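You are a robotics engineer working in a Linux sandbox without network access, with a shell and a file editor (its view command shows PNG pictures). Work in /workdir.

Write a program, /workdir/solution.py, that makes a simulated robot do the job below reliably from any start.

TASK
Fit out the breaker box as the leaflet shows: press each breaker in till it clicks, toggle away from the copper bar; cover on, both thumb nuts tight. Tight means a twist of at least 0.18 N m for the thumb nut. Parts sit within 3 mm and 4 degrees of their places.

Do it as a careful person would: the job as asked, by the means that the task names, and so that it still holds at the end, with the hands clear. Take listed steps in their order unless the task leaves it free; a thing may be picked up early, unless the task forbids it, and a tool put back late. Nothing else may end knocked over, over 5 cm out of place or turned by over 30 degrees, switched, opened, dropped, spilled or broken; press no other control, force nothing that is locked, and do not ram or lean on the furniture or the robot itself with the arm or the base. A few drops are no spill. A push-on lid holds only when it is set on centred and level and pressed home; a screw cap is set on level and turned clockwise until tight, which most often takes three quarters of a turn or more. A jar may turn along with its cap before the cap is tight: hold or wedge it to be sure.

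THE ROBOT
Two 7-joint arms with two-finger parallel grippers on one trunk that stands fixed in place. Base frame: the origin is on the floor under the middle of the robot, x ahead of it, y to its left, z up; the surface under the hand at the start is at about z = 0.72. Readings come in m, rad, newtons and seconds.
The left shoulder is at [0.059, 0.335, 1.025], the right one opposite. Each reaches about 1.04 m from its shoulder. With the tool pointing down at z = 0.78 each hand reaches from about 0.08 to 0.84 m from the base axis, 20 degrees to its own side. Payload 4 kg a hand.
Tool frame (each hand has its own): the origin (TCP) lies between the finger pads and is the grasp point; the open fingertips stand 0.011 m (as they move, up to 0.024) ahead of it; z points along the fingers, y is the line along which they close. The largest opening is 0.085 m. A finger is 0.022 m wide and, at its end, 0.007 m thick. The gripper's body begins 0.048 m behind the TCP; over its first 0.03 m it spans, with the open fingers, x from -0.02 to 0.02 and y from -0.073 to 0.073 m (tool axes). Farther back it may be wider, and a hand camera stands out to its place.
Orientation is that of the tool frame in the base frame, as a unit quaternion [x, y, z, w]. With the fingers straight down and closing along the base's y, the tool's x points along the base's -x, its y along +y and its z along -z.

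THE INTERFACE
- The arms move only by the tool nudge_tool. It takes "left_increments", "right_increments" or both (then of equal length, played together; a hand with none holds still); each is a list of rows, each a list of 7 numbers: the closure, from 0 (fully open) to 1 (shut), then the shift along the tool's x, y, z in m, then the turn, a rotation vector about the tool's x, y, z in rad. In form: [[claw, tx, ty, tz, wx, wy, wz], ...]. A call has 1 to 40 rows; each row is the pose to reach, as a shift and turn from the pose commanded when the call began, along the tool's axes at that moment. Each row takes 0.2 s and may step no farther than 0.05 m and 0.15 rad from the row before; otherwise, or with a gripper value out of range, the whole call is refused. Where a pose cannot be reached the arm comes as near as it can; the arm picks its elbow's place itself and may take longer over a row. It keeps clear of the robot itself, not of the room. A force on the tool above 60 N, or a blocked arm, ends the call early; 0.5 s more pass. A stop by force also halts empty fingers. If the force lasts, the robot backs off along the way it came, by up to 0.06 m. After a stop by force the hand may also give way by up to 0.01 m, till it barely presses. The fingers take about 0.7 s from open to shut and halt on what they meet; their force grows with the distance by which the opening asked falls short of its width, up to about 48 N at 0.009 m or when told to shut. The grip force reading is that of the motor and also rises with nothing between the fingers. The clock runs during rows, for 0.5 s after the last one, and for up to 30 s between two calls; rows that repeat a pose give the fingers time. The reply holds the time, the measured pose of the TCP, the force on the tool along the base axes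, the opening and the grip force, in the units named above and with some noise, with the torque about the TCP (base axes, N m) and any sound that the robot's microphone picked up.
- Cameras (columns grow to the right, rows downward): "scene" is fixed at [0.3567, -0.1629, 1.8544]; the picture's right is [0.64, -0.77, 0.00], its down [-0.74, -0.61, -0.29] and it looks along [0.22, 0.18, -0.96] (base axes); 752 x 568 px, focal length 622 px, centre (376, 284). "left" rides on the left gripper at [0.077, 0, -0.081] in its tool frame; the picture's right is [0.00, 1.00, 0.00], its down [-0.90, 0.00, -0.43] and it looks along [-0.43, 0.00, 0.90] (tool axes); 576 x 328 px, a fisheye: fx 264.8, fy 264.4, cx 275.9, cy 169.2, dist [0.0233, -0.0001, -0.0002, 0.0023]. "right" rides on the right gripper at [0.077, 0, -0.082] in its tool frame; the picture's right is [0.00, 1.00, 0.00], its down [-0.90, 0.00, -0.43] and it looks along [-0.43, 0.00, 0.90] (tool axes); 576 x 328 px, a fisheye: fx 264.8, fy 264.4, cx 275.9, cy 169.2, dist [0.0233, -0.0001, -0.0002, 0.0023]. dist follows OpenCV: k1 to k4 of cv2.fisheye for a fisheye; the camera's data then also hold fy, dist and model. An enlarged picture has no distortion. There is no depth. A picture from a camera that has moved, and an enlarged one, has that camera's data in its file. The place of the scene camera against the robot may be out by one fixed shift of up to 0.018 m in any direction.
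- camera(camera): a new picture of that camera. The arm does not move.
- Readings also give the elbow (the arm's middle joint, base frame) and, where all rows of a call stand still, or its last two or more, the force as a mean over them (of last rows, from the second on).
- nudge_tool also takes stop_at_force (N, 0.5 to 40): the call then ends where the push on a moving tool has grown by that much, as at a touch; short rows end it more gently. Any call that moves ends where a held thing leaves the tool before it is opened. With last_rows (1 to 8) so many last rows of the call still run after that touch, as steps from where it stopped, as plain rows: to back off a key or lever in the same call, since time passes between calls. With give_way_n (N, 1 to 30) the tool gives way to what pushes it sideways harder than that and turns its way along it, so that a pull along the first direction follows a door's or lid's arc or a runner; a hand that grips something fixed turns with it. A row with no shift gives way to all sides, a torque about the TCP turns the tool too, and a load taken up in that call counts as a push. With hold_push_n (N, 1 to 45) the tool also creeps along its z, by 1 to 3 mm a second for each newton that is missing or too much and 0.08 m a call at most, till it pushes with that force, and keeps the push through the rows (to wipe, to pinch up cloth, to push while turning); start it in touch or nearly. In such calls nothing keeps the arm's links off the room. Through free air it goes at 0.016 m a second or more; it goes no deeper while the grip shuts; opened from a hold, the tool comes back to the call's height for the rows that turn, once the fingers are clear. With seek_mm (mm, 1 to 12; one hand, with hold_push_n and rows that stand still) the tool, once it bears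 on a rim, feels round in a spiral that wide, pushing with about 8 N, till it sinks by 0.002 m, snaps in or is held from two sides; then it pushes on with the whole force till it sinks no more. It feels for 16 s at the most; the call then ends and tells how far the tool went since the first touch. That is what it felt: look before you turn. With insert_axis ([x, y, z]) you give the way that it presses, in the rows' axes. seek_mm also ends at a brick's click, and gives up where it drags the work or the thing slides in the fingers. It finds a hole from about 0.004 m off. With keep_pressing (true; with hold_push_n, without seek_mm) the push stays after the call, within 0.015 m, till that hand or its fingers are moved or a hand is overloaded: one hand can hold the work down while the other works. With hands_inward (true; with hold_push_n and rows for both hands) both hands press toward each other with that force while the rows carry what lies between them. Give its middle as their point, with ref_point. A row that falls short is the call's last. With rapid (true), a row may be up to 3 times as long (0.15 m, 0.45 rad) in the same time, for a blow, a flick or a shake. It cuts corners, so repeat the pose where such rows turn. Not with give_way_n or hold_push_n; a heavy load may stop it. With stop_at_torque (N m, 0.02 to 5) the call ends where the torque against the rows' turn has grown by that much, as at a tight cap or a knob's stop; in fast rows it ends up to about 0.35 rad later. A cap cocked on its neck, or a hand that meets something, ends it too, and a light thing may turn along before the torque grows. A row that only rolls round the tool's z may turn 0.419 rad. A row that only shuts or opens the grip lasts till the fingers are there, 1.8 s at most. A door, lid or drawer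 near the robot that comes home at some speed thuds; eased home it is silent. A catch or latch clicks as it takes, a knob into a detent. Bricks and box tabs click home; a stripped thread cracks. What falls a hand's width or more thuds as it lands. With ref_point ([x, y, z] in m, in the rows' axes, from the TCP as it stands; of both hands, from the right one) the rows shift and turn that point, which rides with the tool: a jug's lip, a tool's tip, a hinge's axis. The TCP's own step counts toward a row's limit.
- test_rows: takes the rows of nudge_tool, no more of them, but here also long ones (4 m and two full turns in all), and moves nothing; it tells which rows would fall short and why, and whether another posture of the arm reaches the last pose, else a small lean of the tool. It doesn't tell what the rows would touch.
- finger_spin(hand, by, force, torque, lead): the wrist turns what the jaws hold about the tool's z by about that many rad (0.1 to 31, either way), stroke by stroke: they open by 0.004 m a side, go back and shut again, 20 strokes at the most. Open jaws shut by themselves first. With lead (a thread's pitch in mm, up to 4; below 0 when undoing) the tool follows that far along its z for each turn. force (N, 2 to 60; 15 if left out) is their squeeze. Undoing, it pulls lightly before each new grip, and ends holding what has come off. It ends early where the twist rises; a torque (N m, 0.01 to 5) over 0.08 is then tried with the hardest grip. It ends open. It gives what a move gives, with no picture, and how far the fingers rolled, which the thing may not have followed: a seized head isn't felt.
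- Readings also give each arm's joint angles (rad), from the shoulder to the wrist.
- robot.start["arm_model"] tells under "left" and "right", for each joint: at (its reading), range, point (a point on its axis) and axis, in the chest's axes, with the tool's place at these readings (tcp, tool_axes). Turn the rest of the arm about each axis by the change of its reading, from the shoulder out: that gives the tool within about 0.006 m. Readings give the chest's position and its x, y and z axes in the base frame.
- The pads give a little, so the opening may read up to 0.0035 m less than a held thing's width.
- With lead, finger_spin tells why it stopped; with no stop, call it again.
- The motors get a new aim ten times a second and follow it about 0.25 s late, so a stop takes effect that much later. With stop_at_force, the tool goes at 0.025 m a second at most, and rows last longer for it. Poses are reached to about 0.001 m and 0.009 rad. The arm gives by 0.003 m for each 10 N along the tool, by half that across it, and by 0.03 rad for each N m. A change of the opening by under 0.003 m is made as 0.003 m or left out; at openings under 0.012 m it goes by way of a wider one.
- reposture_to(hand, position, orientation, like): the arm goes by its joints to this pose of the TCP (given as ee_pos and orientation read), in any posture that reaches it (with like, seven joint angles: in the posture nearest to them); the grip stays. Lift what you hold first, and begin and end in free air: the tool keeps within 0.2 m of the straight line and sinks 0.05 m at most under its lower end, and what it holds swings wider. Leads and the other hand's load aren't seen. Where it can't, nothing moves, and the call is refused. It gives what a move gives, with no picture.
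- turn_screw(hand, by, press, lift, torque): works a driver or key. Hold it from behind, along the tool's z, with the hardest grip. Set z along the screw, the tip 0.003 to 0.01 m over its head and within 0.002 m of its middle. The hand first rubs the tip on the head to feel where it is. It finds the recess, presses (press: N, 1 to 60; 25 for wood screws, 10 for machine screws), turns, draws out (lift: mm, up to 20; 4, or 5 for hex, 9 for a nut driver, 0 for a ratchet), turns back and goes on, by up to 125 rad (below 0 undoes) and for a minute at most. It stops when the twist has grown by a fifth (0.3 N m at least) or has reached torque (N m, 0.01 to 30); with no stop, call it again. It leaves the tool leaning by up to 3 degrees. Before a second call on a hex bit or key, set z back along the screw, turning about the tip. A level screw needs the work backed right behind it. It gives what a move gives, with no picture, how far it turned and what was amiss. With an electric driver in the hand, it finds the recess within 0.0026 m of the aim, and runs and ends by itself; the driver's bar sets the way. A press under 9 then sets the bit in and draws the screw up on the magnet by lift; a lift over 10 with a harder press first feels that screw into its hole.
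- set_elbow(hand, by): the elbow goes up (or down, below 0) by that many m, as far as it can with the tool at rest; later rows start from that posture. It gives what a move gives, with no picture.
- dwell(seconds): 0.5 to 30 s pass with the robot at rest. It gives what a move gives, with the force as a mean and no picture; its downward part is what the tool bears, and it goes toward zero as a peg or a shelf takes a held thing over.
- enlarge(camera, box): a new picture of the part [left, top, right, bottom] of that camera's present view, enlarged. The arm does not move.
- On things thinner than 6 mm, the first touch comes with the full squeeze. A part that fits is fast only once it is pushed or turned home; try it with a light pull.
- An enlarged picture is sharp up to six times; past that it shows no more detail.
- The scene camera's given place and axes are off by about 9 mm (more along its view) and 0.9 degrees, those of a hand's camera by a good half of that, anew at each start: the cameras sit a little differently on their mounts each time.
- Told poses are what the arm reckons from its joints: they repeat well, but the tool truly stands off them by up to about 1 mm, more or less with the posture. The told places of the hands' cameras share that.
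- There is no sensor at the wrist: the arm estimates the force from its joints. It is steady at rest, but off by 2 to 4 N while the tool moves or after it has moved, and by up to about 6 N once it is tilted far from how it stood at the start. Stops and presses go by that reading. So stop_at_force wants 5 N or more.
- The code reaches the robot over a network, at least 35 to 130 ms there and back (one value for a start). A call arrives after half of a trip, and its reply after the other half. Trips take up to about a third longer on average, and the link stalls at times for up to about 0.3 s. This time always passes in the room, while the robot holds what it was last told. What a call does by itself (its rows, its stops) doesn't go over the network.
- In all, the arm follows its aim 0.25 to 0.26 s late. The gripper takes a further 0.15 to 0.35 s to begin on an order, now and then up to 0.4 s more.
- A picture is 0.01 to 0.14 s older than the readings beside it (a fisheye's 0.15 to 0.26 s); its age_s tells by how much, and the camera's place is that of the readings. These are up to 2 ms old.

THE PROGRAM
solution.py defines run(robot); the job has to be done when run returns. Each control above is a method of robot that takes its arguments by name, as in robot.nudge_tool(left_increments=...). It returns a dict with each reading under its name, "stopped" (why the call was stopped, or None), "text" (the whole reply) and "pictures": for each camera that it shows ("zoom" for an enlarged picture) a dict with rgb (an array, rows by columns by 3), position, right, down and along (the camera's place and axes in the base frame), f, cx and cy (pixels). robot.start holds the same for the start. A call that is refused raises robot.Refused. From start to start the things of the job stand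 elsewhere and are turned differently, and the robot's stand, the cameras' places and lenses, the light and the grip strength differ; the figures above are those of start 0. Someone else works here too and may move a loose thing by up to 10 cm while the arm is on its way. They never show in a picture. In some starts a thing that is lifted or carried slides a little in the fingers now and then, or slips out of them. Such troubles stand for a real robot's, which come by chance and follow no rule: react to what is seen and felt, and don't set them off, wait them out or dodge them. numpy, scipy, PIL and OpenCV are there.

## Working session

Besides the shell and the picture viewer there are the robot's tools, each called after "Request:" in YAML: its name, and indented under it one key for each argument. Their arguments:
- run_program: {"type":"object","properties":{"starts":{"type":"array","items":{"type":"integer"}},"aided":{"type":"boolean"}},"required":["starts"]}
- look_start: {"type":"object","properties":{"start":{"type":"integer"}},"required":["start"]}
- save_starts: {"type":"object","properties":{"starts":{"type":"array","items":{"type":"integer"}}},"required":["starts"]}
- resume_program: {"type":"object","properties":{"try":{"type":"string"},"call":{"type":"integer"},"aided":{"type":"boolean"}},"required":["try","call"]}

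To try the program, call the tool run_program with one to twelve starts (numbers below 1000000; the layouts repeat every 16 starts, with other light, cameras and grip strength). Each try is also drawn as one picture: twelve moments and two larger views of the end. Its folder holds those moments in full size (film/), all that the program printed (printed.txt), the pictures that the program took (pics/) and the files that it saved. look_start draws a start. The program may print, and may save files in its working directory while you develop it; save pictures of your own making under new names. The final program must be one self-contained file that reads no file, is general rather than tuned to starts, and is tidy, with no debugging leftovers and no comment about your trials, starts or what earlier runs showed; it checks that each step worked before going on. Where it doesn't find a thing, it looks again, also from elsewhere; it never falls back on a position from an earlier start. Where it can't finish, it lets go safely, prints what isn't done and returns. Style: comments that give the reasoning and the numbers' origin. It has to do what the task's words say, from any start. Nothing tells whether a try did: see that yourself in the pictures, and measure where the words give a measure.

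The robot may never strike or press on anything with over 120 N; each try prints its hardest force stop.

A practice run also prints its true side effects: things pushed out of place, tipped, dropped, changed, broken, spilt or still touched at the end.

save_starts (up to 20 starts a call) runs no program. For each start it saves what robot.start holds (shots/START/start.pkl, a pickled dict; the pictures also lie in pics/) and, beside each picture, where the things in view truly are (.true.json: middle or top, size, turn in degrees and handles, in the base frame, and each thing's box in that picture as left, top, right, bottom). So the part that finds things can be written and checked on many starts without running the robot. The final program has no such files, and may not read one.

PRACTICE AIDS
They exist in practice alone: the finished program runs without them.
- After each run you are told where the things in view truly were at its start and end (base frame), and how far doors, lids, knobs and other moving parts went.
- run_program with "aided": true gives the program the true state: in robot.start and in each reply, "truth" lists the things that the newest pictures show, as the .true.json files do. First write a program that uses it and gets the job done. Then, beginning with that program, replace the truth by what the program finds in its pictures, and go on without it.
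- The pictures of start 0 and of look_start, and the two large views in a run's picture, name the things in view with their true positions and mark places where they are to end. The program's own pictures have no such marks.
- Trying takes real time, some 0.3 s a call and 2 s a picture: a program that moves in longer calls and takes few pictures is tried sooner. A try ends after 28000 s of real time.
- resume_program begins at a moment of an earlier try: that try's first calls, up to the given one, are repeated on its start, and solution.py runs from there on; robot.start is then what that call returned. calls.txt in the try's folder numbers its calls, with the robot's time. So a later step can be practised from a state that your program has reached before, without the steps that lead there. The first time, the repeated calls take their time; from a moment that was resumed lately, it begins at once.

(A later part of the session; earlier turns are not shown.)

```bash
cd /workdir && cat src/p3_arm.py src/p4_plan.py
```

```text
# ---------------------------------------------------------------------------- the arms

OPEN = 0.085
# Elbow up, wrist bent downward. The arms mirror each other, so both take these angles.
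EASY_POSTURE = np.array([0.0, 0.8, -0.3, 1.3, 0.1, 1.1, 0.0])
# Planned postures keep off the joints' ends, and off the stretched elbow and wrist. Nor do
# they bend the wrist upward, as the way there leads through the stretched one.
JOINT_LOW = np.array([-2.0, 0.05, -2.0, 0.22, -1.5, 0.35, -2.85])
JOINT_HIGH = np.array([2.0, 1.60, 2.0, 2.35, 1.5, 1.92, 2.85])


class Kinematics:
    """The arm model of robot.start, for many postures at once."""

    def __init__(self, model, chest):
        self.at = np.array(model["at"])
        self.points = apply(chest, model["point"])
        self.axes = unit(np.array(model["axis"]) @ chest[:3, :3].T)
        self.tool = chest @ pose(model["tcp"], np.array(model["tool_axes"]).T)
        self.cross = np.array([np.cross(np.eye(3), axis) for axis in self.axes])
        self.sense = np.sign(self.axes[6] @ self.tool[:3, 2])      # of the last joint, about the tool's z

    def forward(self, joints):
        """Tool poses, with a point and the direction of each joint's axis."""
        count = len(joints)
        rotation, offset = np.tile(np.eye(3), (count, 1, 1)), np.zeros((count, 3))
        points, axes = np.empty((count, 7, 3)), np.empty((count, 7, 3))
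        for j, cross in enumerate(self.cross):
            points[:, j] = rotation @ self.points[j] + offset
            axes[:, j] = rotation @ self.axes[j]
            angle = (joints[:, j] - self.at[j])[:, None, None]
            rotation = rotation @ (np.eye(3) + np.sin(angle) * cross
                                   + (1 - np.cos(angle)) * (cross @ cross))
            offset = points[:, j] - rotation @ self.points[j]
        chain = np.tile(np.eye(4), (count, 1, 1))
        chain[:, :3, :3], chain[:, :3, 3] = rotation, offset
        return chain @ self.tool, points, axes

    def solve(self, targets, any_roll=False):
        """Postures for the tool poses, and what each costs (infinite: out of reach)."""
        targets = np.asarray(targets)
        joints = np.tile(EASY_POSTURE, (len(targets), 1))
        for step in range(45):
            tools, points, axes = self.forward(joints)
            # The last joint only rolls the tool, so it is set outright.
            relative = tools[:, :3, :3].transpose(0, 2, 1) @ targets[:, :3, :3]
            roll = np.arctan2(relative[:, 1, 0] - relative[:, 0, 1],
                              relative[:, 0, 0] + relative[:, 1, 1])
            miss = np.concatenate([targets[:, :3, 3] - tools[:, :3, 3],
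                                   0.3 * (targets[:, :3, 2] - tools[:, :3, 2])], axis=1)
            if step == 44:
                break
            axes, points = axes[:, :6], points[:, :6]
            jacobian = np.concatenate([np.cross(axes, tools[:, None, :3, 3] - points),
                                       0.3 * np.cross(axes, tools[:, None, :3, 2])], axis=2)
            ease = (0.15 if step < 30 else 0.0) * (EASY_POSTURE - joints)[:, :6]
            normal = jacobian @ jacobian.transpose(0, 2, 1) + 3e-4 * np.eye(6)
            left = miss - np.einsum("nji,nj->ni", jacobian, ease)
            change = ease + np.linalg.solve(normal, jacobian @ left[:, :, None])[:, :, 0]
            change *= np.minimum(1, 0.4 / np.maximum(np.abs(change).max(1, keepdims=True), 1e-9))
            joints[:, :6] = np.clip(joints[:, :6] + change, JOINT_LOW[:6], JOINT_HIGH[:6])
        joints[:, 6] = roll * self.sense
        reached = ((np.linalg.norm(miss, axis=1) < 1.0 * MM)
                   & (any_roll | (np.abs(joints[:, 6]) < JOINT_HIGH[6]))
                   & (points[:, 3, 2] > 1.0)            # the elbow well over the table
                   & (points[:, 5, 0] > 0.22))          # the wrist clear of the trunk
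        room = np.minimum(joints - JOINT_LOW, JOINT_HIGH - joints)
        cost = (np.maximum(0.4 - room, 0).sum(axis=1) * 2
                + 0.15 * np.sum((joints - EASY_POSTURE)[:, :6] ** 2, axis=1))
        return joints, np.where(reached, cost, np.inf)


class Hand:
    """One arm with its gripper and camera. It keeps track of the commanded pose."""

    def __init__(self, robot, name, readings):
        self.robot, self.name, self.readings = robot, name, readings
        self.side = 1 if name == "left" else -1
        chest = pose(readings["chest position"], np.array(readings["chest axes"]).T)
        self.kinematics = Kinematics(robot.start["arm_model"][name], chest)
        self.commanded = self.tool
        self.opening = OPEN
        self.load = None                   # the thing held
        self.grasp = None                  # how it was taken
        self.hold = np.eye(4)              # its pose in the tool frame
        self.clicked = False               # whether a click was heard since this was reset
        self.lens = inverse(self.tool) @ told_camera(robot.start["pictures"][name])
        self.mount = np.eye(4)             # the camera's true pose within its told one
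        self.balance = np.ones(3, np.float32)
        self.first_view = View(robot.start["pictures"][name], self)

    def read(self, key):
        return self.readings[f"{self.name}_{key}"]

    @property
    def tool(self):
        return pose(self.read("ee_pos"), Rotation.from_quat(self.read("orientation")).as_matrix())

    def call(self, control, **arguments):
        try:
            reply = getattr(self.robot, control)(**arguments)
        except self.robot.Refused as refusal:
            raise Trouble(f"{control} was refused: {refusal}") from refusal
        self.readings.update({k: v for k, v in reply.items() if k != "pictures"})
        self.clicked |= "snap" in str(reply.get("heard"))
        return reply

    def look(self, point=None, radius=1.0):
        """An enlarged picture of what lies within the radius of a point, or of all ahead."""
        fisheye = self.first_view
        local = (0, 0, 1) if point is None else apply(inverse(self.tool @ self.lens @ self.mount), point)
        half = np.clip(fisheye.focal[0] * np.arctan2(radius, np.linalg.norm(local)), 30, 160)
        centre = np.clip(fisheye.pixels(np.array(local, float)), half, fisheye.size - half)
        box = [int(value) for value in (*(centre - half), *(centre + half))]
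        return View(self.call("enlarge", camera=self.name, box=box)["pictures"]["zoom"], self)

    def rows(self, poses, stride=0.045):
        """Rows through the poses, within 0.05 m and 0.15 rad of each other."""
        origin, rows, last = inverse(self.commanded), [], np.zeros(6)
        for target in poses:
            vector = to_vector(origin @ target)
            step = vector - last
            count = int(max(np.linalg.norm(step[:3]) / stride, np.linalg.norm(step[3:]) / 0.14)) + 1
            rows += [[1 - self.opening / OPEN, *(last + step * k / count).tolist()]
                     for k in range(1, count + 1)]
            last = vector
        return rows

    def play(self, poses, settle=0, stride=0.045, **options):
        """Goes through the poses, in as many calls as it takes, till a call is stopped."""
        poses = list(poses) + [poses[-1]] * settle
        while poses:
            count = 1                      # a rotation vector flips at pi: stay under that
            while (count < len(poses) and gap(self.commanded, poses[count])[1] < 2.4
                   and len(self.rows(poses[:count + 1], stride)) <= 40):
                count += 1
            reply = self.call("nudge_tool", **options,
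                              **{f"{self.name}_increments": self.rows(poses[:count], stride)})
            self.commanded, poses = poses[count - 1], poses[count:]
            if reply["stopped"] or not self.is_at(self.commanded, 6 * MM, 3 * DEG):
                self.commanded = self.tool
                break
        return reply

    def feel(self, target, force, slack=2.5 * MM):
        """Goes to a pose till it touches.

        The force is only reckoned, and now and then stops the tool in free air. So a stop
        that is more than the slack short of the pose counts only the third time.
        """
        for _ in range(3):
            reply = self.play([target], settle=1, stop_at_force=force)
            if self.is_at(target, slack) or "force" not in (reply["stopped"] or ""):
                break
        return reply

    def is_at(self, target, distance=2.5 * MM, angle=1.5 * DEG):
        return np.all(np.less(gap(target, self.tool), (distance, angle)))

    def set_opening(self, opening):
        """Opens or shuts the fingers where the hand is, and tells their true opening."""
        self.opening = float(np.clip(opening, 0.0, OPEN))
        self.play([self.commanded], settle=2)
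        return self.read("grip_width")


# ---------------------------------------------------------------------------- planning

class Terrain:
    """The heights of all that stands on the table, in cells of 2 mm."""

    CELL, CORNER, SIZE = 2 * MM, np.array([0.1, -0.9]), (550, 900)
    MARGINS = (1, 3, 6)                    # cells by which the things are taken to be wider

    def __init__(self, things, table):
        self.heights = np.full(self.SIZE, table, np.float32)
        for thing in things:
            for hull in thing.shape.hulls:
                corners = self.cells(apply(thing.pose, hull.points))
                area = tuple(slice(along.min(), along.max() + 1) for along in corners)
                ground = np.moveaxis(np.mgrid[area], 0, -1) * self.CELL + self.CORNER
                planes = hull.equations @ inverse(thing.pose)
                rise = np.where(np.abs(planes[:, 2]) < 1e-6, 1e-6, planes[:, 2])
                levels = -(ground @ planes[:, :2].T + planes[:, 3]) / rise
                top, bottom = levels[..., rise > 0].min(axis=-1), levels[..., rise < 0].max(axis=-1)
                self.heights[area] = np.maximum(self.heights[area], np.where(top >= bottom, top, 0))
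        self.widened = [cv2.dilate(self.heights, cv2.getStructuringElement(cv2.MORPH_ELLIPSE, (2 * m + 1,) * 2))
                        for m in self.MARGINS]

    def cells(self, points):
        index = np.rint((points[..., :2] - self.CORNER) / self.CELL).astype(np.int32)
        return tuple(np.clip(index[..., k], 0, self.SIZE[k] - 1) for k in (0, 1))

    def headroom(self, poses, points):
        """For each margin and pose, how far the lowest of the points stays over the terrain."""
        result = np.empty((len(self.MARGINS), len(poses)))
        for k, place in enumerate(poses):
            world = apply(place, points)
            cells = self.cells(world)
            result[:, k] = [np.min(world[:, 2] - heights[cells]) for heights in self.widened]
        return result


@lru_cache(maxsize=None)
def hand_points(*openings):
    """Points all over the hand, at each of these openings in mm."""
    return np.vstack([gripper_shape(round(opening)).skin for opening in openings] + [WRIST.skin])


class Grasp:
    """A way to hold a thing: its fingertips' middle in mm, their direction, and the closing axis."""

    def __init__(self, tip, forward, closing, width, cost, play=7.0, final=False):
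        forward, closing = np.array(forward, float), np.array(closing, float)
        self.tool = pose(np.array(tip) * MM - fingertip(width * MM) * forward,
                         np.array([np.cross(closing, forward), closing, forward]).T)
        self.width, self.opening = width, min(width + 2 * play, OPEN / MM)
        self.cost, self.final = cost, final


def leaning(angle, toward):
    """The way that fingers point which come from above, but lean toward a level direction."""
    return -np.sin(angle * DEG) * np.array(toward) - np.cos(angle * DEG) * np.array([0, 0, 1])


def breaker_grasps(slots):
    """A pad is 22 mm wide, and its corners stay 2.5 mm off the shoulders and off the table."""
    half, grasps = slots * PITCH / 2, []
    for flip in (1, -1):
        along = (0, flip, 0)
        # Only the nose, taken straight from above, leaves room for the neighbours in the box.
        grasps += [Grasp((0, 0, SHOULDER + 2), (0, 0, -1), along, 40, 0.0, final=True)]
        for side in (1, -1):
            for angle in (35, 45, 55, 70, 90, 110, 125):
                sin, cos = np.sin(angle * DEG), abs(np.cos(angle * DEG))
                x = side * max(2.5 - half + 11 * cos, -9 * sin)
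                forward = leaning(angle, (side, 0, 0))
                grasps += [Grasp((x, 0, 30 + 8 * forward[2]), forward, along, 74, 0.3)]
                if angle <= 90:
                    grasps += [Grasp((x, 0, SHOULDER + 2.5 + 11 * sin), forward, along, 40, 0.5)]
            # From a shoulder to the base or the notch, where both of its ends are blocked.
            for (end, low), lean in product(((-34, 0.0), (35, 8.5)), (-25, 0, 25)):
                sin, cos = np.sin(lean * DEG), np.cos(lean * DEG)
                if lean * end >= 0:
                    grasps += [Grasp((side * max(2.5 - half + 11 * abs(sin), -9), end, (SHOULDER + low) / 2),
                                     (-side * cos, -sin, 0), (0, 0, flip), SHOULDER - low, 1.5)]
        # Across its thickness, for one that stands on an end or on its head.
        for angle in range(-135, 181, 45):
            forward = leaning(angle, (0, 1, 0))
            grasps += [Grasp((0, 0, 32) - 2 * forward, forward, (flip, 0, 0), 2 * half, 1.0)]
    return grasps


def nut_grasps():
    """Across the knurled disc, which lies 5 to 17 mm over the hub's end; on its side, also by its faces."""
    grasps = [Grasp((0, 0, NUT_TOP / 2) + 2.5 * forward, forward, (0, 0, sign), NUT_TOP, 1.0)
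              for angle, sign in product(np.arange(-45, 46, 15) * DEG, (1, -1))
              for forward in [np.array([-np.cos(angle), np.sin(angle), 0])]]
    for yaw in np.arange(12) * 30 * DEG:
        toward, closing = np.array([np.cos(yaw), np.sin(yaw), 0]), (-np.sin(yaw), np.cos(yaw), 0)
        grasps += [Grasp((0, 0, 7.5), (0, 0, -1), closing, 26, 0.0, final=True)]
        for angle, sign in product((20, 35, 45, 55, 70, 90, 110, 125, 135, 145, 160), (1, -1)):
            sin = np.sin(angle * DEG)
            clear = max(7.5, 2.5 + 11 * sin)
            height = clear if angle < 60 else 11 if angle < 120 else NUT_TOP - clear
            grasps += [Grasp((0, 0, height) - 4 * sin * toward, leaning(angle, toward),
                             sign * np.array(closing), 26, 0.5 + 0.5 * (angle > 120))]
    return grasps


GRASPS = {kind: breaker_grasps(kind.slots) for kind in ROW}
GRASPS[NUT_KIND] = nut_grasps()
GRASPS[COVER_KIND] = [Grasp((0, side * HANDLE_Y, PLATE + 3), (0, 0, -1), (0, flip, 0), 12, 0.0, 10, True)
                      for side, flip in product((1, -1), repeat=2)]

ENTRY = shift(z=-25 * MM)                  # the last stretch to a grasp runs along the fingers
HOVER = shift(z=55 * MM)                   # and the one before it straight down


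def grasp_costs(hands, terrain, tools, points, free=False):
    """What it costs each hand to come to each tool pose; infinite where it can't.

    With free, the room at these poses is known to be enough and isn't checked.
    """
    costs = np.full((len(hands), len(tools)), np.inf)
    index = np.flatnonzero(tools[:, 2, 2] < -np.cos(63 * DEG))
    crowding = np.zeros(len(tools))
    for stage in () if free else (np.eye(4), shift(z=-12 * MM), ENTRY):
        room = terrain.headroom(tools[index] @ stage, points)
        tight = (room[1] < 0.5 * MM) * 1.5 + (room[2] < 0) * 0.4 + (room[0] < 1.5 * MM) * 0.5
        crowding[index] = np.maximum(crowding[index], tight)
        index = index[room[0] > 0.3 * MM]
    if len(index):
        for k, hand in enumerate(hands):
            low = hand.kinematics.solve(tools[index])[1]
            high = hand.kinematics.solve(HOVER @ tools[index] @ ENTRY)[1]
            costs[k, index] = np.maximum(low, high) + crowding[index]
    return costs


class Plan:
    """The cheapest ways to get a thing to its goal, by way of resting places if need be.

    places[0] is the goal. value[p] is what it costs to go on from place p, and
    onward[h, g] what it costs once hand h holds the thing by grasp g.
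    """

    REGRASP = 4.0                          # the cost of setting a thing down and taking it anew

    def __init__(self, hands, terrain, kind, goal, rests):
        self.hands, self.grasps = hands, GRASPS[kind]
        self.places = np.array([goal, *rests])
        costs = np.concatenate([self.costs(terrain, self.places[:1], goal=True),
                                self.costs(terrain, self.places[1:])], axis=2)
        self.value = np.r_[0, np.full(len(rests), np.inf)]
        for _ in range(4):
            self.onward = np.min(costs + self.value, axis=2)
            self.value[1:] = self.REGRASP + np.min(costs + self.onward[:, :, None], axis=(0, 1))[1:]

    def costs(self, terrain, places, goal=False):
        """By hand, grasp and place."""
        costs = np.full((len(self.hands), len(self.grasps), len(places)), np.inf)
        for size in {(grasp.width, grasp.opening) for grasp in self.grasps}:
            group = [k for k, grasp in enumerate(self.grasps)
                     if (grasp.width, grasp.opening) == size and (grasp.final or not goal)]
            if group:
                tools = np.concatenate([places @ self.grasps[k].tool for k in group])
                found = grasp_costs(self.hands, terrain, tools, hand_points(*size), goal)
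                costs[:, group] = found.reshape(len(self.hands), len(group), len(places))
        return costs + np.array([grasp.cost for grasp in self.grasps])[:, None] / 2


def ways_to(hand, end):
    """Ways from the hand's pose to another, the plainest first."""
    def lean(tool):
        return turn(*swing((0, 0, -1), tool[:3, 2]))

    start = hand.commanded
    first, last = (heading(inverse(lean(tool)) @ tool @ FINGERS_DOWN) for tool in (start, end))
    least = (last - first + np.pi) % (2 * np.pi) - np.pi
    # Straight or bent toward the middle of the arm's reach, and either way round the upright.
    for bend, yaw in product((0, 0.5, 1), (least, least - np.copysign(2 * np.pi, least))):
        count = int(max(gap(start, end)[0] / 0.03, (abs(yaw) + gap(lean(start), lean(end))[1]) / 0.13)) + 1
        way = []
        for share in np.linspace(0, 1, count + 1):
            blend = (1 - share) * start + share * end
            blend[:2, 3] += bend * np.sin(np.pi * share) * ([0.48, 0.22 * hand.side] - blend[:2, 3])
            way.append(shift(*blend[:3, 3]) @ lean(blend) @ turn(z=first + share * yaw) @ FINGERS_DOWN)
        yield np.array(way)


def lifted(way, terrain, points):
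    """The way raised till it passes 25 mm over everything, with slopes of 1 in 1."""
    need = way[:, 2, 3] + np.maximum(25 * MM - terrain.headroom(way, points)[-1], 0)
    steps = np.arange(len(way))
    raised = way.copy()
    raised[:, 2, 3] = np.max(need - 0.025 * np.maximum(np.abs(steps - steps[:, None]) - 1, 0), axis=1)
    return raised


def can_follow(hand, way):
    """Whether the arm reaches all of a way, and its last joint gets round without meeting its end."""
    joints, costs = hand.kinematics.solve(way, any_roll=True)
    roll, now = np.unwrap(joints[:, 6]), hand.read("joint angles")[6]
    roll += 2 * np.pi * np.round((now - roll[0]) / (2 * np.pi))
    limit = max(JOINT_HIGH[6], abs(roll[0])) + 0.1
    return (np.isfinite(costs[2:-2]).all() and np.abs(np.diff(roll)).max() < 1
            and np.abs(roll).max() < limit and abs(roll[-1]) < np.pi)
```

```bash
cd /workdir && cat src/p5_bench.py
```

```text
# ---------------------------------------------------------------------------- the bench

# How far a thing may be off where it was last seen, and where it is taken to lie flat.
SLIGHT = [3 * MM] * 3 + [4 * DEG] * 3
FLAT = [3 * MM, 3 * MM, 1 * MM, 0.05 * DEG, 0.05 * DEG, 3 * DEG]
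ON_STUD = [1.5 * MM, 1.5 * MM, 4 * MM, 0.05 * DEG, 0.05 * DEG, 0.05 * DEG]
SHOVED = [15 * MM, 15 * MM, 0.02 * MM, 0.01 * DEG, 0.01 * DEG, 10 * DEG]
FINE = (5, 4, 3, 2, 1.5, 1, 1)
REACH = (0.2, -0.75), (0.95, 0.75)         # no hand gets at what lies beyond these corners


class Bench:
    """What is known of the things on the table, and the moves and looks that keep it true."""

    def __init__(self, robot):
        readings = {key: value for key, value in robot.start.items() if key != "pictures"}
        self.hands = [Hand(robot, name, readings) for name in ("left", "right")]
        self.table = 0.72                  # as told, till the box has been measured
        self.box = self.board = None
        self.fixed, self.loose = [], []
        self.wanted = [*ROW, COVER_KIND, NUT_KIND, NUT_KIND]
        self.overlooked = 0                # how many parts the last full search did not find
        self.doubt = 0                     # how often the latest trouble has come before
        self.chance = np.random.default_rng(0)

    def doubted(self, costs):
        """When a trouble repeats itself, chance gets a say, so that another way is tried."""
        return costs + self.chance.uniform(0, 0.6 * self.doubt, np.shape(costs))

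    def things(self, but=None):
        return [thing for thing in self.fixed + self.loose if thing is not but]

    def screens(self, but=None):
        """The things that may hide another."""
        held = [hand.load for hand in self.hands if hand.load]
        return [thing for thing in self.things() + held if thing not in (but, self.board)]

    def terrain(self, but=None):
        return Terrain(self.things(but), self.table)

    # ------------------------------------------------------------------ moving

    @staticmethod
    def berth(hand):
        """Where a hand waits, out of the other's way."""
        return shift(0.38, 0.47 * hand.side, 1.02) @ turn(z=hand.side * np.pi / 2) @ FINGERS_DOWN

    def travel(self, hand, target):
        for other in self.hands:
            if other is not hand and gap(other.tool, self.berth(other))[0] > 0.03:
                self.move(other, self.berth(other))
        self.move(hand, target)

    def move(self, hand, target):
        """Takes a hand over everything to a pose in free air."""
        for attempt in range(3):
            way = self.way(hand, target)
            if way is not None:
                if way[0, 2, 3] > hand.commanded[2, 3] + 8 * MM:
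                    hand.play([way[0]])    # a call of its own, so that the corner isn't cut
                reply = hand.play([*way[1:], target], settle=1, stride=0.035 if hand.load else 0.045)
                self.mind_load(hand, reply)
                if not reply["stopped"] and not hand.is_at(target):
                    hand.commanded = hand.tool
                    hand.play([target], settle=1)
                if hand.is_at(target):
                    return
            if attempt < 2:
                self.unwind(hand)
        raise Trouble(f"the {hand.name} hand does not get to {target[:3, 3].round(2)}")

    def way(self, hand, target):
        if hand.is_at(target, 15 * MM, 10 * DEG):
            return np.array([hand.commanded, target])
        terrain, points = self.terrain(), hand_points(round(hand.read("grip_width") / MM), OPEN / MM)
        if hand.load:
            points = np.vstack([points, apply(hand.hold, hand.load.shape.skin)])
        ways = (lifted(way, terrain, points) for way in ways_to(hand, target))
        return next((way for way in ways if can_follow(hand, way)), None)

    def unwind(self, hand):
        """Brings an arm back to an easy posture, high over the near side of the table."""
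        high = shift(z=max(1.0 - hand.tool[2, 3], 0)) @ hand.tool
        hand.commanded = hand.tool
        hand.play([high])
        high[:2, 3] = 0.45, 0.3 * hand.side
        hand.play([high])
        target = pose((0.45, 0.3 * hand.side, 1.05), self.berth(hand)[:3, :3])
        reply = hand.call("reposture_to", hand=hand.name, position=target[:3, 3].tolist(),
                          orientation=Rotation.from_matrix(target[:3, :3]).as_quat().tolist(),
                          like=hand.kinematics.solve([target])[0][0].tolist())
        hand.commanded = hand.tool
        self.mind_load(hand, reply)

    def mind_load(self, hand, reply):
        """Keeps the held thing's pose up to date, and notices when the fingers have lost their grip."""
        thing = hand.load
        if thing:
            thing.pose = hand.tool @ hand.hold
            if ("left the tool" in (reply["stopped"] or "")
                    or hand.read("grip_width") < (hand.grasp.width - 6) * MM):
                if hand.set_opening(0) < 2 * MM:
                    hand.load = None
                raise Trouble(f"the {thing.kind.name} slipped in the {hand.name} hand", thing.middle)

    # ------------------------------------------------------------------ looking

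    def look_at(self, point, distance, radius=1.0, hands=None, earlier=(), slant=0.0):
        """Takes a picture of a point from a pose that is easy to get to.

        The line of sight slants from the upright by about the given angle, and differs
        from those of the earlier views. The point lies 10 degrees over the camera's axis,
        well clear of the fingers.
        """
        sight, terrain, options = np.array([0, -np.sin(10 * DEG), np.cos(10 * DEG)]), self.terrain(), []
        for hand in hands or [hand for hand in self.hands if not hand.load]:
            ahead = apply(hand.lens, distance * sight)
            tools = np.array([shift(*point) @ turn(z=yaw) @ FINGERS_DOWN @ turn(roll * DEG, pitch * DEG) @ shift(*-ahead)
                              for yaw in np.arange(12) * 30 * DEG
                              for roll, pitch in product((-25, -12, 0, 12, 25), (-15, 0, 15))])
            lines = (tools @ hand.lens)[:, :3, :3] @ sight
            costs = hand.kinematics.solve(tools)[1] + 4 * np.abs(np.arccos(-lines[:, 2].clip(-1, 1)) - slant)
            costs += [2 * length + 0.4 * angle for length, angle in (gap(hand.commanded, tool) for tool in tools)]
            for view in earlier:
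                costs += 6 * ramp(lines @ unit(point - view.camera[:3, 3]), np.cos(35 * DEG), 1)
            costs[terrain.headroom(tools, hand_points(OPEN / MM))[-1] < 15 * MM] = np.inf
            costs = self.doubted(costs)
            options.append((costs.min(), hand, tools[costs.argmin()]))
        cost, hand, tool = min(options, key=lambda option: option[0])
        if not np.isfinite(cost):
            return []
        hand.opening = OPEN
        self.travel(hand, tool)
        return [hand.look(point, radius)]

    def find_box(self):
        """Finds the box, and sets both cameras right by it."""
        for hand in self.hands:
            if hand.read("grip_width") < OPEN - 1 * MM:
                hand.set_opening(OPEN)
            views, trials = [hand.look()], []
            for x, y in product((-6 * MM, 0, 6 * MM), repeat=2):
                hand.mount = shift(x, y)
                trials.append((calibrate(hand, views, None, (6, 6, 4, 2, 1, 1), [1] * 6)[1], hand.mount))
            hand.mount = max(trials, key=lambda trial: trial[0])[1]
        views = [hand.first_view for hand in self.hands]
        for y in (None, 0.0, 0.25, -0.25, 0.45, -0.45):
            if y is not None:
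                views = self.look_at(np.array([0.58, y, self.table]), 0.36)
            found = find(BOX_KIND, views, (0.6, 0), (0.3, 0.6), self.table + 12 * MM) if views else []
            if found:
                break
        else:
            raise Trouble("the box is nowhere to be seen")
        self.box = found[0]
        self.fixed = [self.box]
        self.box.pose[2, 3] = np.mean([self.tune_camera(hand) for hand in self.hands[::-1]])
        self.table = self.box.pose[2, 3] - 12 * MM

    def tune_camera(self, hand):
        """Looks at the box with the hand turned three ways, for the camera's mount and colour cast.

        Gives the height of the box's base.
        """
        for _ in range(3):
            views = []
            for yaw in hand.side * np.array([0, 80, 150]) * DEG:
                # Drawn toward the hand's own side, the nearest of these poses that it reaches.
                centre = turn(z=yaw)[:3, 0] * -0.02 + self.box.middle * [1, 1, 0] + [0, 0, self.table + 0.24]
                tools = [shift(*centre + back * np.array([-1, 0.6 * hand.side, 0])) @ turn(z=yaw) @ FINGERS_DOWN
                         for back in np.arange(0, 0.16, 0.02)]
                reached = np.flatnonzero(np.isfinite(hand.kinematics.solve(tools)[1]))
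                if len(reached):
                    self.travel(hand, tools[reached[0]])
                    views.append(hand.look())
            mount = hand.mount
            found = find(BOX_KIND, views[-1:], self.box.middle, (0.14, 0.14), self.box.pose[2, 3])
            start = levelled((found or [self.box])[0].pose)
            place, support = calibrate(hand, views, start, (6, 5, 3, 2, 1.5, 1.5, 1.5),
                                       [0.01, 0.01, 0.01, 1e-5, 1e-5, 0.05])
            self.box.pose = place
            if min(fit(BOX, place, [view], FLAT, (1.5,))[1] for view in views) > 0.6:
                break
            hand.mount = mount             # the views disagree: the box may have been moved between them
        else:
            raise Trouble(f"the {hand.name} camera's pictures of the box don't agree")
        # The box's tabs are a neutral grey.
        tabs = apply(place, lattice((-142, -120, 120, 142), (-9, 9), (BOX_TOP,)))
        grey = np.median(np.vstack([view.sample(view.rgb, view.project(tabs))[view.shows(tabs)]
                                    for view in views]), axis=0)
        hand.balance = np.float32(grey.mean() / grey)
        return place[2, 3]

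    def sweep(self, again=0):
        """Pictures of the whole board and the table round it; with again, from other sides."""
        frame, views = (self.board or self.box).pose, []
        for along in np.arange(0.45, -0.5, -0.13) * (1 if self.hands[1].tool[1, 3] > -0.3 else -1):
            for across in ((0.03,), (-0.12, 0.14), (0.14, -0.12))[min(again, 2)]:
                point = apply(frame, (along, across, 0))
                hand = self.hands[int(point[1] < 0)]
                views += self.look_at(point, 0.33 - 0.03 * again, hands=[hand], slant=15 * DEG * (again > 1))
        return views

    def find_fixtures(self, views):
        """The leaflet, and the board in front of it.

        The board's edges, wood on wood, rate as little as 0.3, so it is only looked for
        close to where the box and the leaflet put it.
        """
        def best(shape, guess, steps):
            fits = (fit(shape, guess @ shift(x, y), views, [0.02, 0.02, 1e-4, 1e-4, 1e-4, 0.03],
                        (18, 10, 5, 3, 2), self.screens()) for x, y in product(steps * 0.03, repeat=2))
            return Thing(None, max(fits, key=lambda pair: pair[1] - 2 * gap(guess, pair[0])[0])[0], shape)

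        leaflet = best(LEAFLET, self.box.pose @ shift(0.04, 0.214, -12 * MM), np.arange(-3, 4))
        self.board = best(BOARD, leaflet.pose @ shift(y=-0.169), np.arange(-1, 2))
        self.fixed += [self.board, leaflet]

    def missing(self, *kinds):
        """How many parts of these kinds, or of any, are still to go in and not known."""
        known = [thing.kind for thing in self.loose + [hand.load for hand in self.hands if hand.load]]
        return sum(self.wanted.count(kind) - known.count(kind) for kind in kinds or set(self.wanted))

    def look_round(self, point, distance, radius=1.0, count=2):
        """Pictures of a point from several sides."""
        views = []
        for _ in range(count):
            views += self.look_at(point, distance, radius, earlier=views, slant=20 * DEG * bool(views))
        return views

    def take_stock(self, near=None):
        """Makes sure that every part is known: looks round a point, then over all the table."""
        if near is not None:
            point = np.r_[near[:2], self.table + 0.02]
            views = self.look_round(point, 0.3)
            self.update(views)
            if self.missing():
                views += self.look_at(point, 0.28, earlier=views, slant=20 * DEG)
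                self.update(views, fallen=True)
        for again in range(3):
            if self.missing() <= self.overlooked:
                return
            views = self.sweep(again)
            if self.board is None:
                self.find_fixtures(views)
            self.update(views, fallen=again == 2)
        self.overlooked = self.missing()

    def update(self, views, fallen=False):
        """Checks the known things against the views, and looks in them for those missing.

        What may have fallen is also looked for aslant, on another part and on the box.
        """
        if not views:
            return
        self.check_box(views)
        for thing in list(self.loose):
            if self.in_sight(thing, views) and not self.confirm(thing, views):
                self.loose.remove(thing)
        eyes = np.array([view.camera[:2, 3] for view in views])
        low, high = np.clip([eyes.min(axis=0) - 0.3, eyes.max(axis=0) + 0.3], *REACH)
        for kind in dict.fromkeys(self.wanted):
            for search in self.searches(kind, views, (low + high) / 2, (high - low) / 2)[:None if fallen else 1]:
                for thing in search() if self.missing(kind) else ():
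                    if self.missing(kind):
                        self.admit(thing, views)

    def searches(self, kind, views, centre, extent):
        """Ways to look for a kind of part: at rest on the table or the board, then wherever it may have fallen."""
        def at(height, ways):
            places = guesses(kind, views, centre, extent, self.table + height * MM, self.screens(), ways)
            return sift(kind, places, views, self.screens(), self.missing(kind), kind.tries * (1 + 2 * (ways is kind.leans)))

        def anyhow():
            places = tumbled_guesses(kind, views, centre, extent, self.terrain(), self.screens())
            return sift(kind, places, views, self.screens(), self.missing(kind), 200)

        if kind is COVER_KIND:             # too flat to lie any way; it may lie on the box or lean on it
            return [partial(at, *search) for search in ((20, kind.rests), (90, kind.rests), (12, kind.leans), (70, kind.leans))]
        return [partial(at, 7, kind.rests), anyhow]

    def admit(self, thing, views):
        """Adds a thing to the known ones, if two pictures bear it out.

        What a single one shows may be something else, farther along its line of sight.
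        """
        views = best_views(views, thing.middle, self.screens())
        self.loose.append(thing)
        if len(views) < 2:
            views += self.look_round(thing.middle, 0.27, thing.shape.radius + 60 * MM)
        if len(views) < 2 or not self.confirm(thing, views):
            self.loose.remove(thing)

    def in_sight(self, thing, views):
        corners = apply(thing.pose, thing.shape.corners)
        return any(view.shows(corners, self.screens(thing)).mean() > 0.7 for view in views)

    def confirm(self, thing, views):
        """Fits a thing anew, if it is still about where it was."""
        kind, others = thing.kind, self.screens(thing)
        views = best_views(views, thing.middle, others)
        value, place = merit(kind, thing.pose, views, SLIGHT, FINE, others)
        # A nut looks much the same in many poses, so it is always held against the others.
        if value < 0.8 or kind is NUT_KIND:
            low = apply(thing.pose, thing.shape.corners)[:, 2].min()
            rivals = find(kind, views, thing.middle, [thing.shape.radius + 20 * MM] * 2, low, others)
            for rival_value, rival in ([merit(kind, thing.pose, views, ROUGH, (9, 6, 4, 2.5, 1.5, 1), others)]
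                                       + [merit(kind, rival.pose, views, SLIGHT, FINE, others) for rival in rivals]):
                if rival_value > value + 0.04:
                    value, place = rival_value, rival
        if value < SURE:
            return False
        if kind is NUT_KIND:
            place = right_way_up(place, views[0])
            value = merit(kind, place, views, SLIGHT, (1,), others)[0]
        # One view tells little of height and tilt. So what may lie flat on the table or on
        # the board is taken to do so, unless that fits worse.
        for rest in kind.rests:
            level = turn(*swing(place[:3, :3] @ rest[2, :3], (0, 0, 1)))
            if gap(level, np.eye(4))[1] < 8 * DEG:
                flat = moved(place, to_vector(level), thing.shape.middle)
                low = apply(flat, thing.shape.corners)[:, 2].min()
                floor = min((self.table, self.table + 12 * MM), key=lambda z: abs(z - low))
                flat = shift(z=(floor - low) * (abs(floor - low) < 4.5 * MM)) @ flat
                flat_value, flat = merit(kind, flat, views, FLAT, (3, 2, 1.5, 1), others)
                place = flat if flat_value > value - 0.04 else place
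        thing.pose = place
        return True

    def check_box(self, views):
        """Fits the box anew where the views show enough of it. Tells whether its place is still known."""
        def shown(view, place):
            return len(view.visible_edges(box.shape, place, others))

        box, others = self.box, self.screens(self.box)
        views = sorted(views, key=lambda view: -shown(view, box.pose))[:3]
        if not views or shown(views[0], box.pose) < 60:
            return True
        place, support = fit(box.shape, box.pose, views, SHOVED, (4, 3, 2, 1.5, 1), others)
        if support < 0.55:                 # it has been shoved, by up to 10 cm and 30 degrees
            for x, y, yaw in sorted(product(range(-5, 6), range(-5, 6), range(-3, 4)), key=np.linalg.norm):
                guess = box.pose @ shift(x * 0.02, y * 0.02) @ turn(z=yaw * 10 * DEG)
                place, support = fit(box.shape, guess, views, SHOVED, (16, 10, 6, 3, 2, 1.5), others)
                if support > 0.7 and shown(views[0], place) >= 60:
                    break
            else:
                return False
        # The rim's two edges lie 2.7 mm apart, and a fit may take the one for the other.
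        for x, y in ((2.7, 0), (-2.7, 0), (0, 2.7), (0, -2.7)):
            other = fit(box.shape, place @ shift(x * MM, y * MM), views, SHOVED, (1.5, 1, 1), others)
            place, support = max((place, support), other, key=lambda pair: pair[1])
        box.pose = levelled(place)
        return True
```

```bash
cd /workdir && sed -n 1,300p src/p6_job.py
```

```text
# ---------------------------------------------------------------------------- handling

class Handler(Bench):
    """Picks things up, turns them round by way of the table, and sets them down."""

    def __init__(self, robot):
        super().__init__(robot)
        self.failed = {}                   # grasps that went wrong, by thing

    def free_spots(self, kind):
        """Spots on the bare table in front of the board, the nearest to the robot's middle first."""
        terrain = self.terrain()
        along, across = kind.shape.radius + 10 * MM, min(kind.shape.radius + 10 * MM, 85 * MM)
        around = block(np.linspace(-along, along, 25), np.linspace(-across, across, 15), (0,))
        frames = [self.board.pose @ shift(x, -0.255) for x in np.arange(-7, 8) * 0.06]
        return sorted((frame[:3, 3] for frame in frames
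                       if terrain.heights[terrain.cells(apply(frame, around))].max() < self.table + 1 * MM),
                      key=lambda spot: abs(spot[1]))[:6:2]

    def resting_places(self, kind):
        """Poses at those spots: upright, or on one of its other faces, from which it can be stood up."""
        yaws = heading(self.board.pose) + np.arange(0, 360, 180 if kind is COVER_KIND else 45) * DEG
        rests = kind.rests[:3] if kind is NUT_KIND else kind.rests
        return np.array([shift(spot[0], spot[1], self.table) @ turn(z=yaw)
                         @ shift(*-apply(rest, kind.shape.middle)[:2]) @ rest
                         for spot, rest, yaw in product(self.free_spots(kind), rests, yaws)]).reshape(-1, 4, 4)

    def fetch(self, kind, seat, lift):
        """Gets a part into a hand, held as it goes in, and that high over its seat in the box."""
        for _ in range(12):
            goal = self.box.pose @ seat
            plan = Plan(self.hands, self.terrain(), kind, goal, self.resting_places(kind))
            hand = self.pick_best(plan, kind)
            for _ in range(4):
                if hand is None or not self.held_right(hand, goal):
                    break
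                self.travel(hand, shift(z=lift) @ goal @ inverse(hand.hold))
                self.aim(hand)
                before, goal = goal, self.box.pose @ seat
                if self.held_right(hand, goal) and gap(before, goal)[0] < 8 * MM:
                    return hand
            if hand:
                self.set_aside(hand, plan.places[1:], plan.value[1:])
        raise Trouble(f"the {kind.name} would not be held the right way")

    def pick_best(self, plan, kind):
        """Picks up the part of a kind that is easiest to get to the plan's goal. Gives the hand."""
        # A grasp that leads nowhere is the last resort: the part is then put down as it hangs.
        options, onward = [], np.minimum(plan.onward, 25)
        for thing in self.loose:
            if thing.kind is kind:
                costs = self.doubted(self.pick_costs(plan, thing, onward))
                for hand, grasp in self.failed.get(thing, []):
                    costs[self.hands.index(hand), plan.grasps.index(grasp)] += 3
                h, g = np.unravel_index(costs.argmin(), costs.shape)
                # One that has fallen on the box or into it is in the way there, and goes first.
                astray = np.all(np.abs(apply(inverse(self.box.pose), thing.middle)[:2]) < BOX.bounds[1, :2])
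                options.append((costs.min() - 30 * astray, self.hands[h], thing, plan.grasps[g]))
        if not options:
            self.overlooked = 0
            raise Trouble(f"no {kind.name} is to be seen")
        cost, hand, thing, grasp = min(options, key=lambda option: option[0])
        if np.isfinite(cost):
            return hand if self.pick(hand, thing, grasp) else None
        if not self.drag_clear(plan, thing):
            self.make_room(thing)

    def pick_costs(self, plan, thing, onward):
        """What each hand and grasp costs. Of the poses that look alike, the thing is given the best."""
        place, yaws = thing.pose, [0]
        if thing.kind is COVER_KIND:
            yaws = [np.pi * (place[:3, 0] @ self.box.pose[:3, 0] < 0)]
        if thing.kind is NUT_KIND:         # at its resting places, its x points up
            on_face = abs(place[2, 2]) > 0.98
            yaws = np.arange(12) * 30 * DEG if on_face else [np.arctan2(place[2, 1], place[2, 0])]
        places = np.array([place @ turn(z=yaw) for yaw in yaws])
        costs = plan.costs(self.terrain(thing), places) + onward[:, :, None]
        best = costs.min(axis=(0, 1)).argmin()
        thing.pose = places[best]
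        return costs[:, :, best]

    def drag_ways(self, plan, thing, terrain):
        """Ways to slide a thing to where it can be taken, as lists of shifts, the best first."""
        rays, ways = [turn(z=heading(self.box.pose) + angle)[:3, 0] for angle in np.arange(12) * 30 * DEG], []
        for ray, length in product(rays, (0.03, 0.06, 0.1, 0.15, 0.21)):
            # It may first have to come 2 cm off a wall.
            bent = [np.linspace(0, length, 7)[:, None] * ray + bend for bend in (0, *0.02 * np.array(rays[::3]))]
            rooms = [terrain.headroom([shift(*step) @ thing.pose for step in way], thing.shape.skin) for way in bent]
            crowding = [np.mean(room < -2 * MM) if room[0].min() > -2 * MM else np.inf for room in rooms]
            if np.isfinite(min(crowding)):
                ways.append((10 * min(crowding) + 10 * length, bent[np.argmin(crowding)]))
        rated = []
        for cost, way in ways:             # it swivels under the fingers by up to 40 degrees
            ends = np.array([moved(thing.pose, np.r_[way[-1], 0, 0, yaw * DEG], thing.shape.middle) for yaw in (0, 30, -30)])
            costs = (plan.costs(terrain, ends) + plan.onward[:, :, None]).min(axis=(0, 1))
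            if np.isfinite(costs[0]):
                rated.append((self.doubted(cost + np.minimum(costs, 25).mean()), way))
        return [way for _, way in sorted(rated, key=lambda pair: pair[0])]

    def drag_clear(self, plan, thing):
        """Slides a thing out of a corner that the open fingers don't get into. Tells whether there is a way.

        The shut fingers press on its top, and may lean any way for that.
        """
        terrain, own = self.terrain(thing), Terrain([thing], self.table)
        centre = apply(thing.pose, thing.shape.skin).mean(axis=0)
        top, tools = np.r_[centre[:2], own.heights[own.cells(centre)]], []
        for lean, toward, yaw in product((10, 25, 40), *[np.arange(12) * 30 * DEG] * 2):
            tool = turn(z=toward) @ turn(y=lean * DEG) @ turn(z=yaw) @ FINGERS_DOWN
            tips = apply(tool, gripper_shape(0).corners)
            tools.append(shift(*top - tips[tips[:, 2] < tips[:, 2].min() + 1 * MM].mean(axis=0)) @ tool)
        for way in self.drag_ways(plan, thing, terrain)[:8] if top[2] > centre[2] else ():
            costs = self.doubted(np.max([grasp_costs(self.hands, terrain, shift(*step) @ tools, hand_points(0))
                                         for step in (np.zeros(3), *way[::2])], axis=0))
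            if np.isfinite(costs.min()):
                h, k = np.unravel_index(costs.argmin(), costs.shape)
                if self.come_over(self.hands[h], thing, tools[k], 0):
                    self.drag(self.hands[h], thing, tools[k], way)
                return True
        return False

    def drag(self, hand, thing, tool, way):
        """The pads cling better than the board: under 9 N from above, a breaker slides with 2."""
        hand.play([shift(z=15 * MM) @ tool @ ENTRY, shift(z=15 * MM) @ tool], stride=0.015)
        hand.feel(shift(z=-6 * MM) @ tool, 6, 9 * MM)
        if hand.is_at(tool, 5 * MM):
            press = dict(hold_push_n=9, insert_axis=(-tool[2, :3]).tolist())
            hand.play([hand.commanded], settle=5, **press)
            hand.play([shift(*step) @ hand.commanded for step in way], stride=0.008, **press)
        hand.commanded = hand.tool
        hand.play([hand.commanded @ ENTRY, HOVER @ hand.commanded @ ENTRY], stride=0.02)
        self.loose.remove(thing)
        self.take_stock(thing.middle + (hand.tool - HOVER @ tool @ ENTRY)[:3, 3])

    def make_room(self, blocked):
        """Sets aside the nearest neighbour that can be taken."""
        for thing in sorted(self.loose, key=lambda thing: np.linalg.norm(thing.middle - blocked.middle)):
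            if thing is not blocked and np.linalg.norm(thing.middle - blocked.middle) < thing.shape.radius + 0.1:
                places = self.resting_places(thing.kind)
                plan = Plan(self.hands, self.terrain(), thing.kind, self.box.pose, places)
                costs = self.pick_costs(plan, thing, plan.costs(self.terrain(), places).min(axis=2, initial=np.inf))
                if np.isfinite(costs.min()):
                    h, g = np.unravel_index(costs.argmin(), costs.shape)
                    if self.pick(self.hands[h], thing, plan.grasps[g]):
                        self.set_aside(self.hands[h], places, 0)
                    return
        self.loose.remove(blocked)         # it may not be what it seemed, and is looked for anew
        raise Trouble(f"no hand gets at the {blocked.kind.name}", blocked.middle)

    def come_over(self, hand, thing, tool, opening):
        """Brings a hand over a pose at a thing. Tells whether a last look shows that where the plan had it."""
        planned, hand.opening = thing.pose, opening
        self.travel(hand, HOVER @ tool @ ENTRY)
        view = hand.look(thing.middle, thing.shape.radius + 25 * MM)
        hand.commanded = view.tool
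        if not self.confirm(thing, [view]):
            self.loose.remove(thing)
            self.take_stock(thing.middle)
            return False
        if thing.kind is NUT_KIND:         # any turn about its axis looks the same
            thing.pose = thing.pose @ turn(z=heading(inverse(thing.pose) @ planned))
        return np.all(np.less(gap(planned, thing.pose), (5 * MM, 6 * DEG)))

    def pick(self, hand, thing, grasp):
        """Takes a thing, unless it turns out to lie elsewhere."""
        failed = self.failed.setdefault(thing, [])
        failed.append((hand, grasp))       # till it has worked
        if not self.come_over(hand, thing, thing.pose @ grasp.tool, OPEN):
            failed.pop()
            return False
        tool, hand.opening = thing.pose @ grasp.tool, grasp.opening * MM
        hand.play([shift(z=30 * MM) @ tool @ ENTRY], settle=3)
        if not hand.feel(tool @ ENTRY, 8)["stopped"]:
            hand.commanded = hand.tool     # so that what the arm has missed by so far is made up
            hand.feel(tool, 8)
        if not hand.is_at(tool):
            hand.play([tool @ ENTRY])
            raise Trouble(f"the fingers met something on their way to the {thing.kind.name}", thing.middle)
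        width = hand.set_opening(0)
        if abs(width - grasp.width * MM) > 4 * MM:
            hand.set_opening(grasp.opening * MM)
            hand.play([tool @ ENTRY])
            raise Trouble(f"the grip on the {thing.kind.name} is {width / MM:.0f} mm wide", thing.middle)
        del self.failed[thing]
        self.loose.remove(thing)
        hand.load, hand.hold, hand.grasp = thing, inverse(grasp.tool), grasp
        self.lift(hand, 35 * MM)
        self.check_hold(hand)
        return True

    def lift(self, hand, height):
        """Goes straight up. What turns out to be caught is let go rather than torn at."""
        target = shift(z=height) @ hand.commanded
        self.mind_load(hand, hand.play([target], settle=1, stop_at_force=20))
        if hand.load and hand.tool[2, 3] < target[2, 3] - 8 * MM:
            thing = hand.load
            self.let_go(hand)
            raise Trouble(f"the {thing.kind.name} is caught on something", thing.middle)

    def check_hold(self, hand, view=None):
        """Measures how the held thing sits in the fingers; it may have slid or swung between the pads.

        Tells whether the picture showed that.
        """
        thing = hand.load
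        view = view or hand.look(apply(hand.tool @ hand.hold, thing.shape.middle), thing.shape.radius + 20 * MM)
        leeway = [4 * MM, 0.3 * MM, 4 * MM, (3 if thing.kind is COVER_KIND else 0.4) * DEG, 8 * DEG, 0.4 * DEG]
        pads, others = shift(z=fingertip(hand.grasp.width * MM) - 8 * MM), self.screens(thing)
        due = len(view.visible_edges(thing.shape, view.tool @ inverse(hand.grasp.tool), others))
        best, hold = 0.45, None            # a white breaker that mirrors the wood rates only 0.55
        for slide in sorted(product((0, -11, 11, -24, 24, -42, 42), (0, -6, 6, -12, 12), (0, 6, -6, 12)),
                            key=np.linalg.norm):
            angle, x, z = slide
            guess = view.tool @ pads @ shift(x * MM, 0, z * MM) @ turn(y=angle * DEG) @ inverse(pads) @ hand.hold
            place, support = fit(thing.shape, guess, [view], leeway, (4, 3, 2, 1, 0.7, 0.7), others, view.tool[:3, :3])
            # A pose that shows few edges is easily borne out, and the longer a slide, the rarer.
            support *= min(len(view.visible_edges(thing.shape, place, others)) / max(due, 1), 1) ** 0.5
            support -= 0.003 * np.linalg.norm(slide)
            if support > best:
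                best, hold = support, inverse(view.tool) @ place
            if best > (0.8 if any(slide) else 0.7):
                break
        if hold is not None:
            hand.hold, thing.pose = hold, view.tool @ hold
        return hold is not None

    def held_right(self, hand, goal):
        """Whether the hand holds its load as it has to go in, and reaches the goal with it."""
        slide = to_vector(hand.hold @ hand.grasp.tool)
        # The pads take 21 mm of a cover's handle, 13 of a breaker's nose and 9 of a nut.
        sideways, down, lean = {COVER_KIND: (12, 10, 10), NUT_KIND: (2, 3.5, 4)}.get(hand.load.kind, (2.5, 6, 4))
        tool = goal @ inverse(hand.hold)
        return (hand.grasp.final and abs(slide[0]) < sideways * MM and slide[2] < down * MM and abs(slide[4]) < lean * DEG
                and np.isfinite(hand.kinematics.solve([tool, HOVER @ tool], any_roll=True)[1]).all())

    def set_aside(self, hand, places, values):
        """Sets the held thing down at the best of the places, and lets go."""
        thing, terrain, grasp = hand.load, self.terrain(), hand.grasp
        values = self.doubted(values + np.zeros(len(places)))
        for _ in range(4):
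            hold = hand.hold
            costs = values + grasp_costs([hand], terrain, places @ inverse(hold), hand_points(grasp.width, grasp.opening))[0]
            if not np.isfinite(costs.min(initial=np.inf)):
                return self.put_down(hand)
            place = places[costs.argmin()]
            self.travel(hand, shift(z=25 * MM) @ place @ inverse(hold))
            self.check_hold(hand)
            if gap(hold, hand.hold)[1] < 3 * DEG:
                break
        hand.commanded = hand.tool
        height = self.lower(hand, shift(z=-1.5 * MM) @ place)
        self.let_go(hand)
        thing.pose = place
        self.loose.append(thing)
        if height > 10 * MM:
            raise Trouble(f"the {thing.kind.name} touched down too early", thing.middle)

    def put_down(self, hand):
        """Lowers whatever the fingers hold onto the table just as it hangs, and looks how it has come to lie.

        It is turned about the upright by chance, so that other grasps come within reach.
        """
        thing, tilt = hand.load, pose(rotation=hand.tool[:3, :3])
        tools = [shift(spot[0], spot[1], self.table + 0.13) @ turn(z=yaw * 45 * DEG) @ tilt
                 for spot, yaw in product(self.free_spots(thing.kind), self.chance.permutation(8))]
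        reached = [tool for tool in tools if np.isfinite(hand.kinematics.solve([tool, shift(z=-0.1) @ tool])[1]).all()]
        if reached:
            self.travel(hand, reached[0])
        room = self.terrain().headroom([hand.commanded], hand_points(hand.grasp.width, hand.grasp.opening))[0, 0]
        hand.feel(shift(z=2 * MM - room) @ hand.commanded, 6)
        where = hand.tool[:3, 3]
        self.let_go(hand)
        self.take_stock(where)

    def let_go(self, hand):
        hand.set_opening(hand.grasp.opening * MM)
        hand.load, hand.commanded = None, hand.tool
        entry = hand.commanded @ ENTRY
        hand.play([entry, entry, HOVER @ entry], stride=0.02)

    def free_hands(self):
        """Takes both hands up from the work, and sets down what they hold."""
        for hand in self.hands:
            hand.commanded = hand.tool
            if hand.load and abs(hand.read("grip_width") / MM - hand.grasp.width) > 5:
                hand.grasp = Grasp((0, 0, 0), (0, 0, -1), (0, 1, 0), round(hand.read("grip_width") / MM), 0.0)
            if hand.tool[2, 3] < self.table + 0.19:
                self.lift(hand, self.table + 0.2 - hand.tool[2, 3])
            if hand.load and self.check_hold(hand):
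                self.set_aside(hand, self.resting_places(hand.load.kind), 0)
            elif hand.load:
                self.put_down(hand)

    def aim(self, hand):
        """Measures the held part and the box in one picture, so that the arm's own errors drop out."""
        view = hand.look()
        hand.commanded = view.tool
        if not self.check_hold(hand, view):
```

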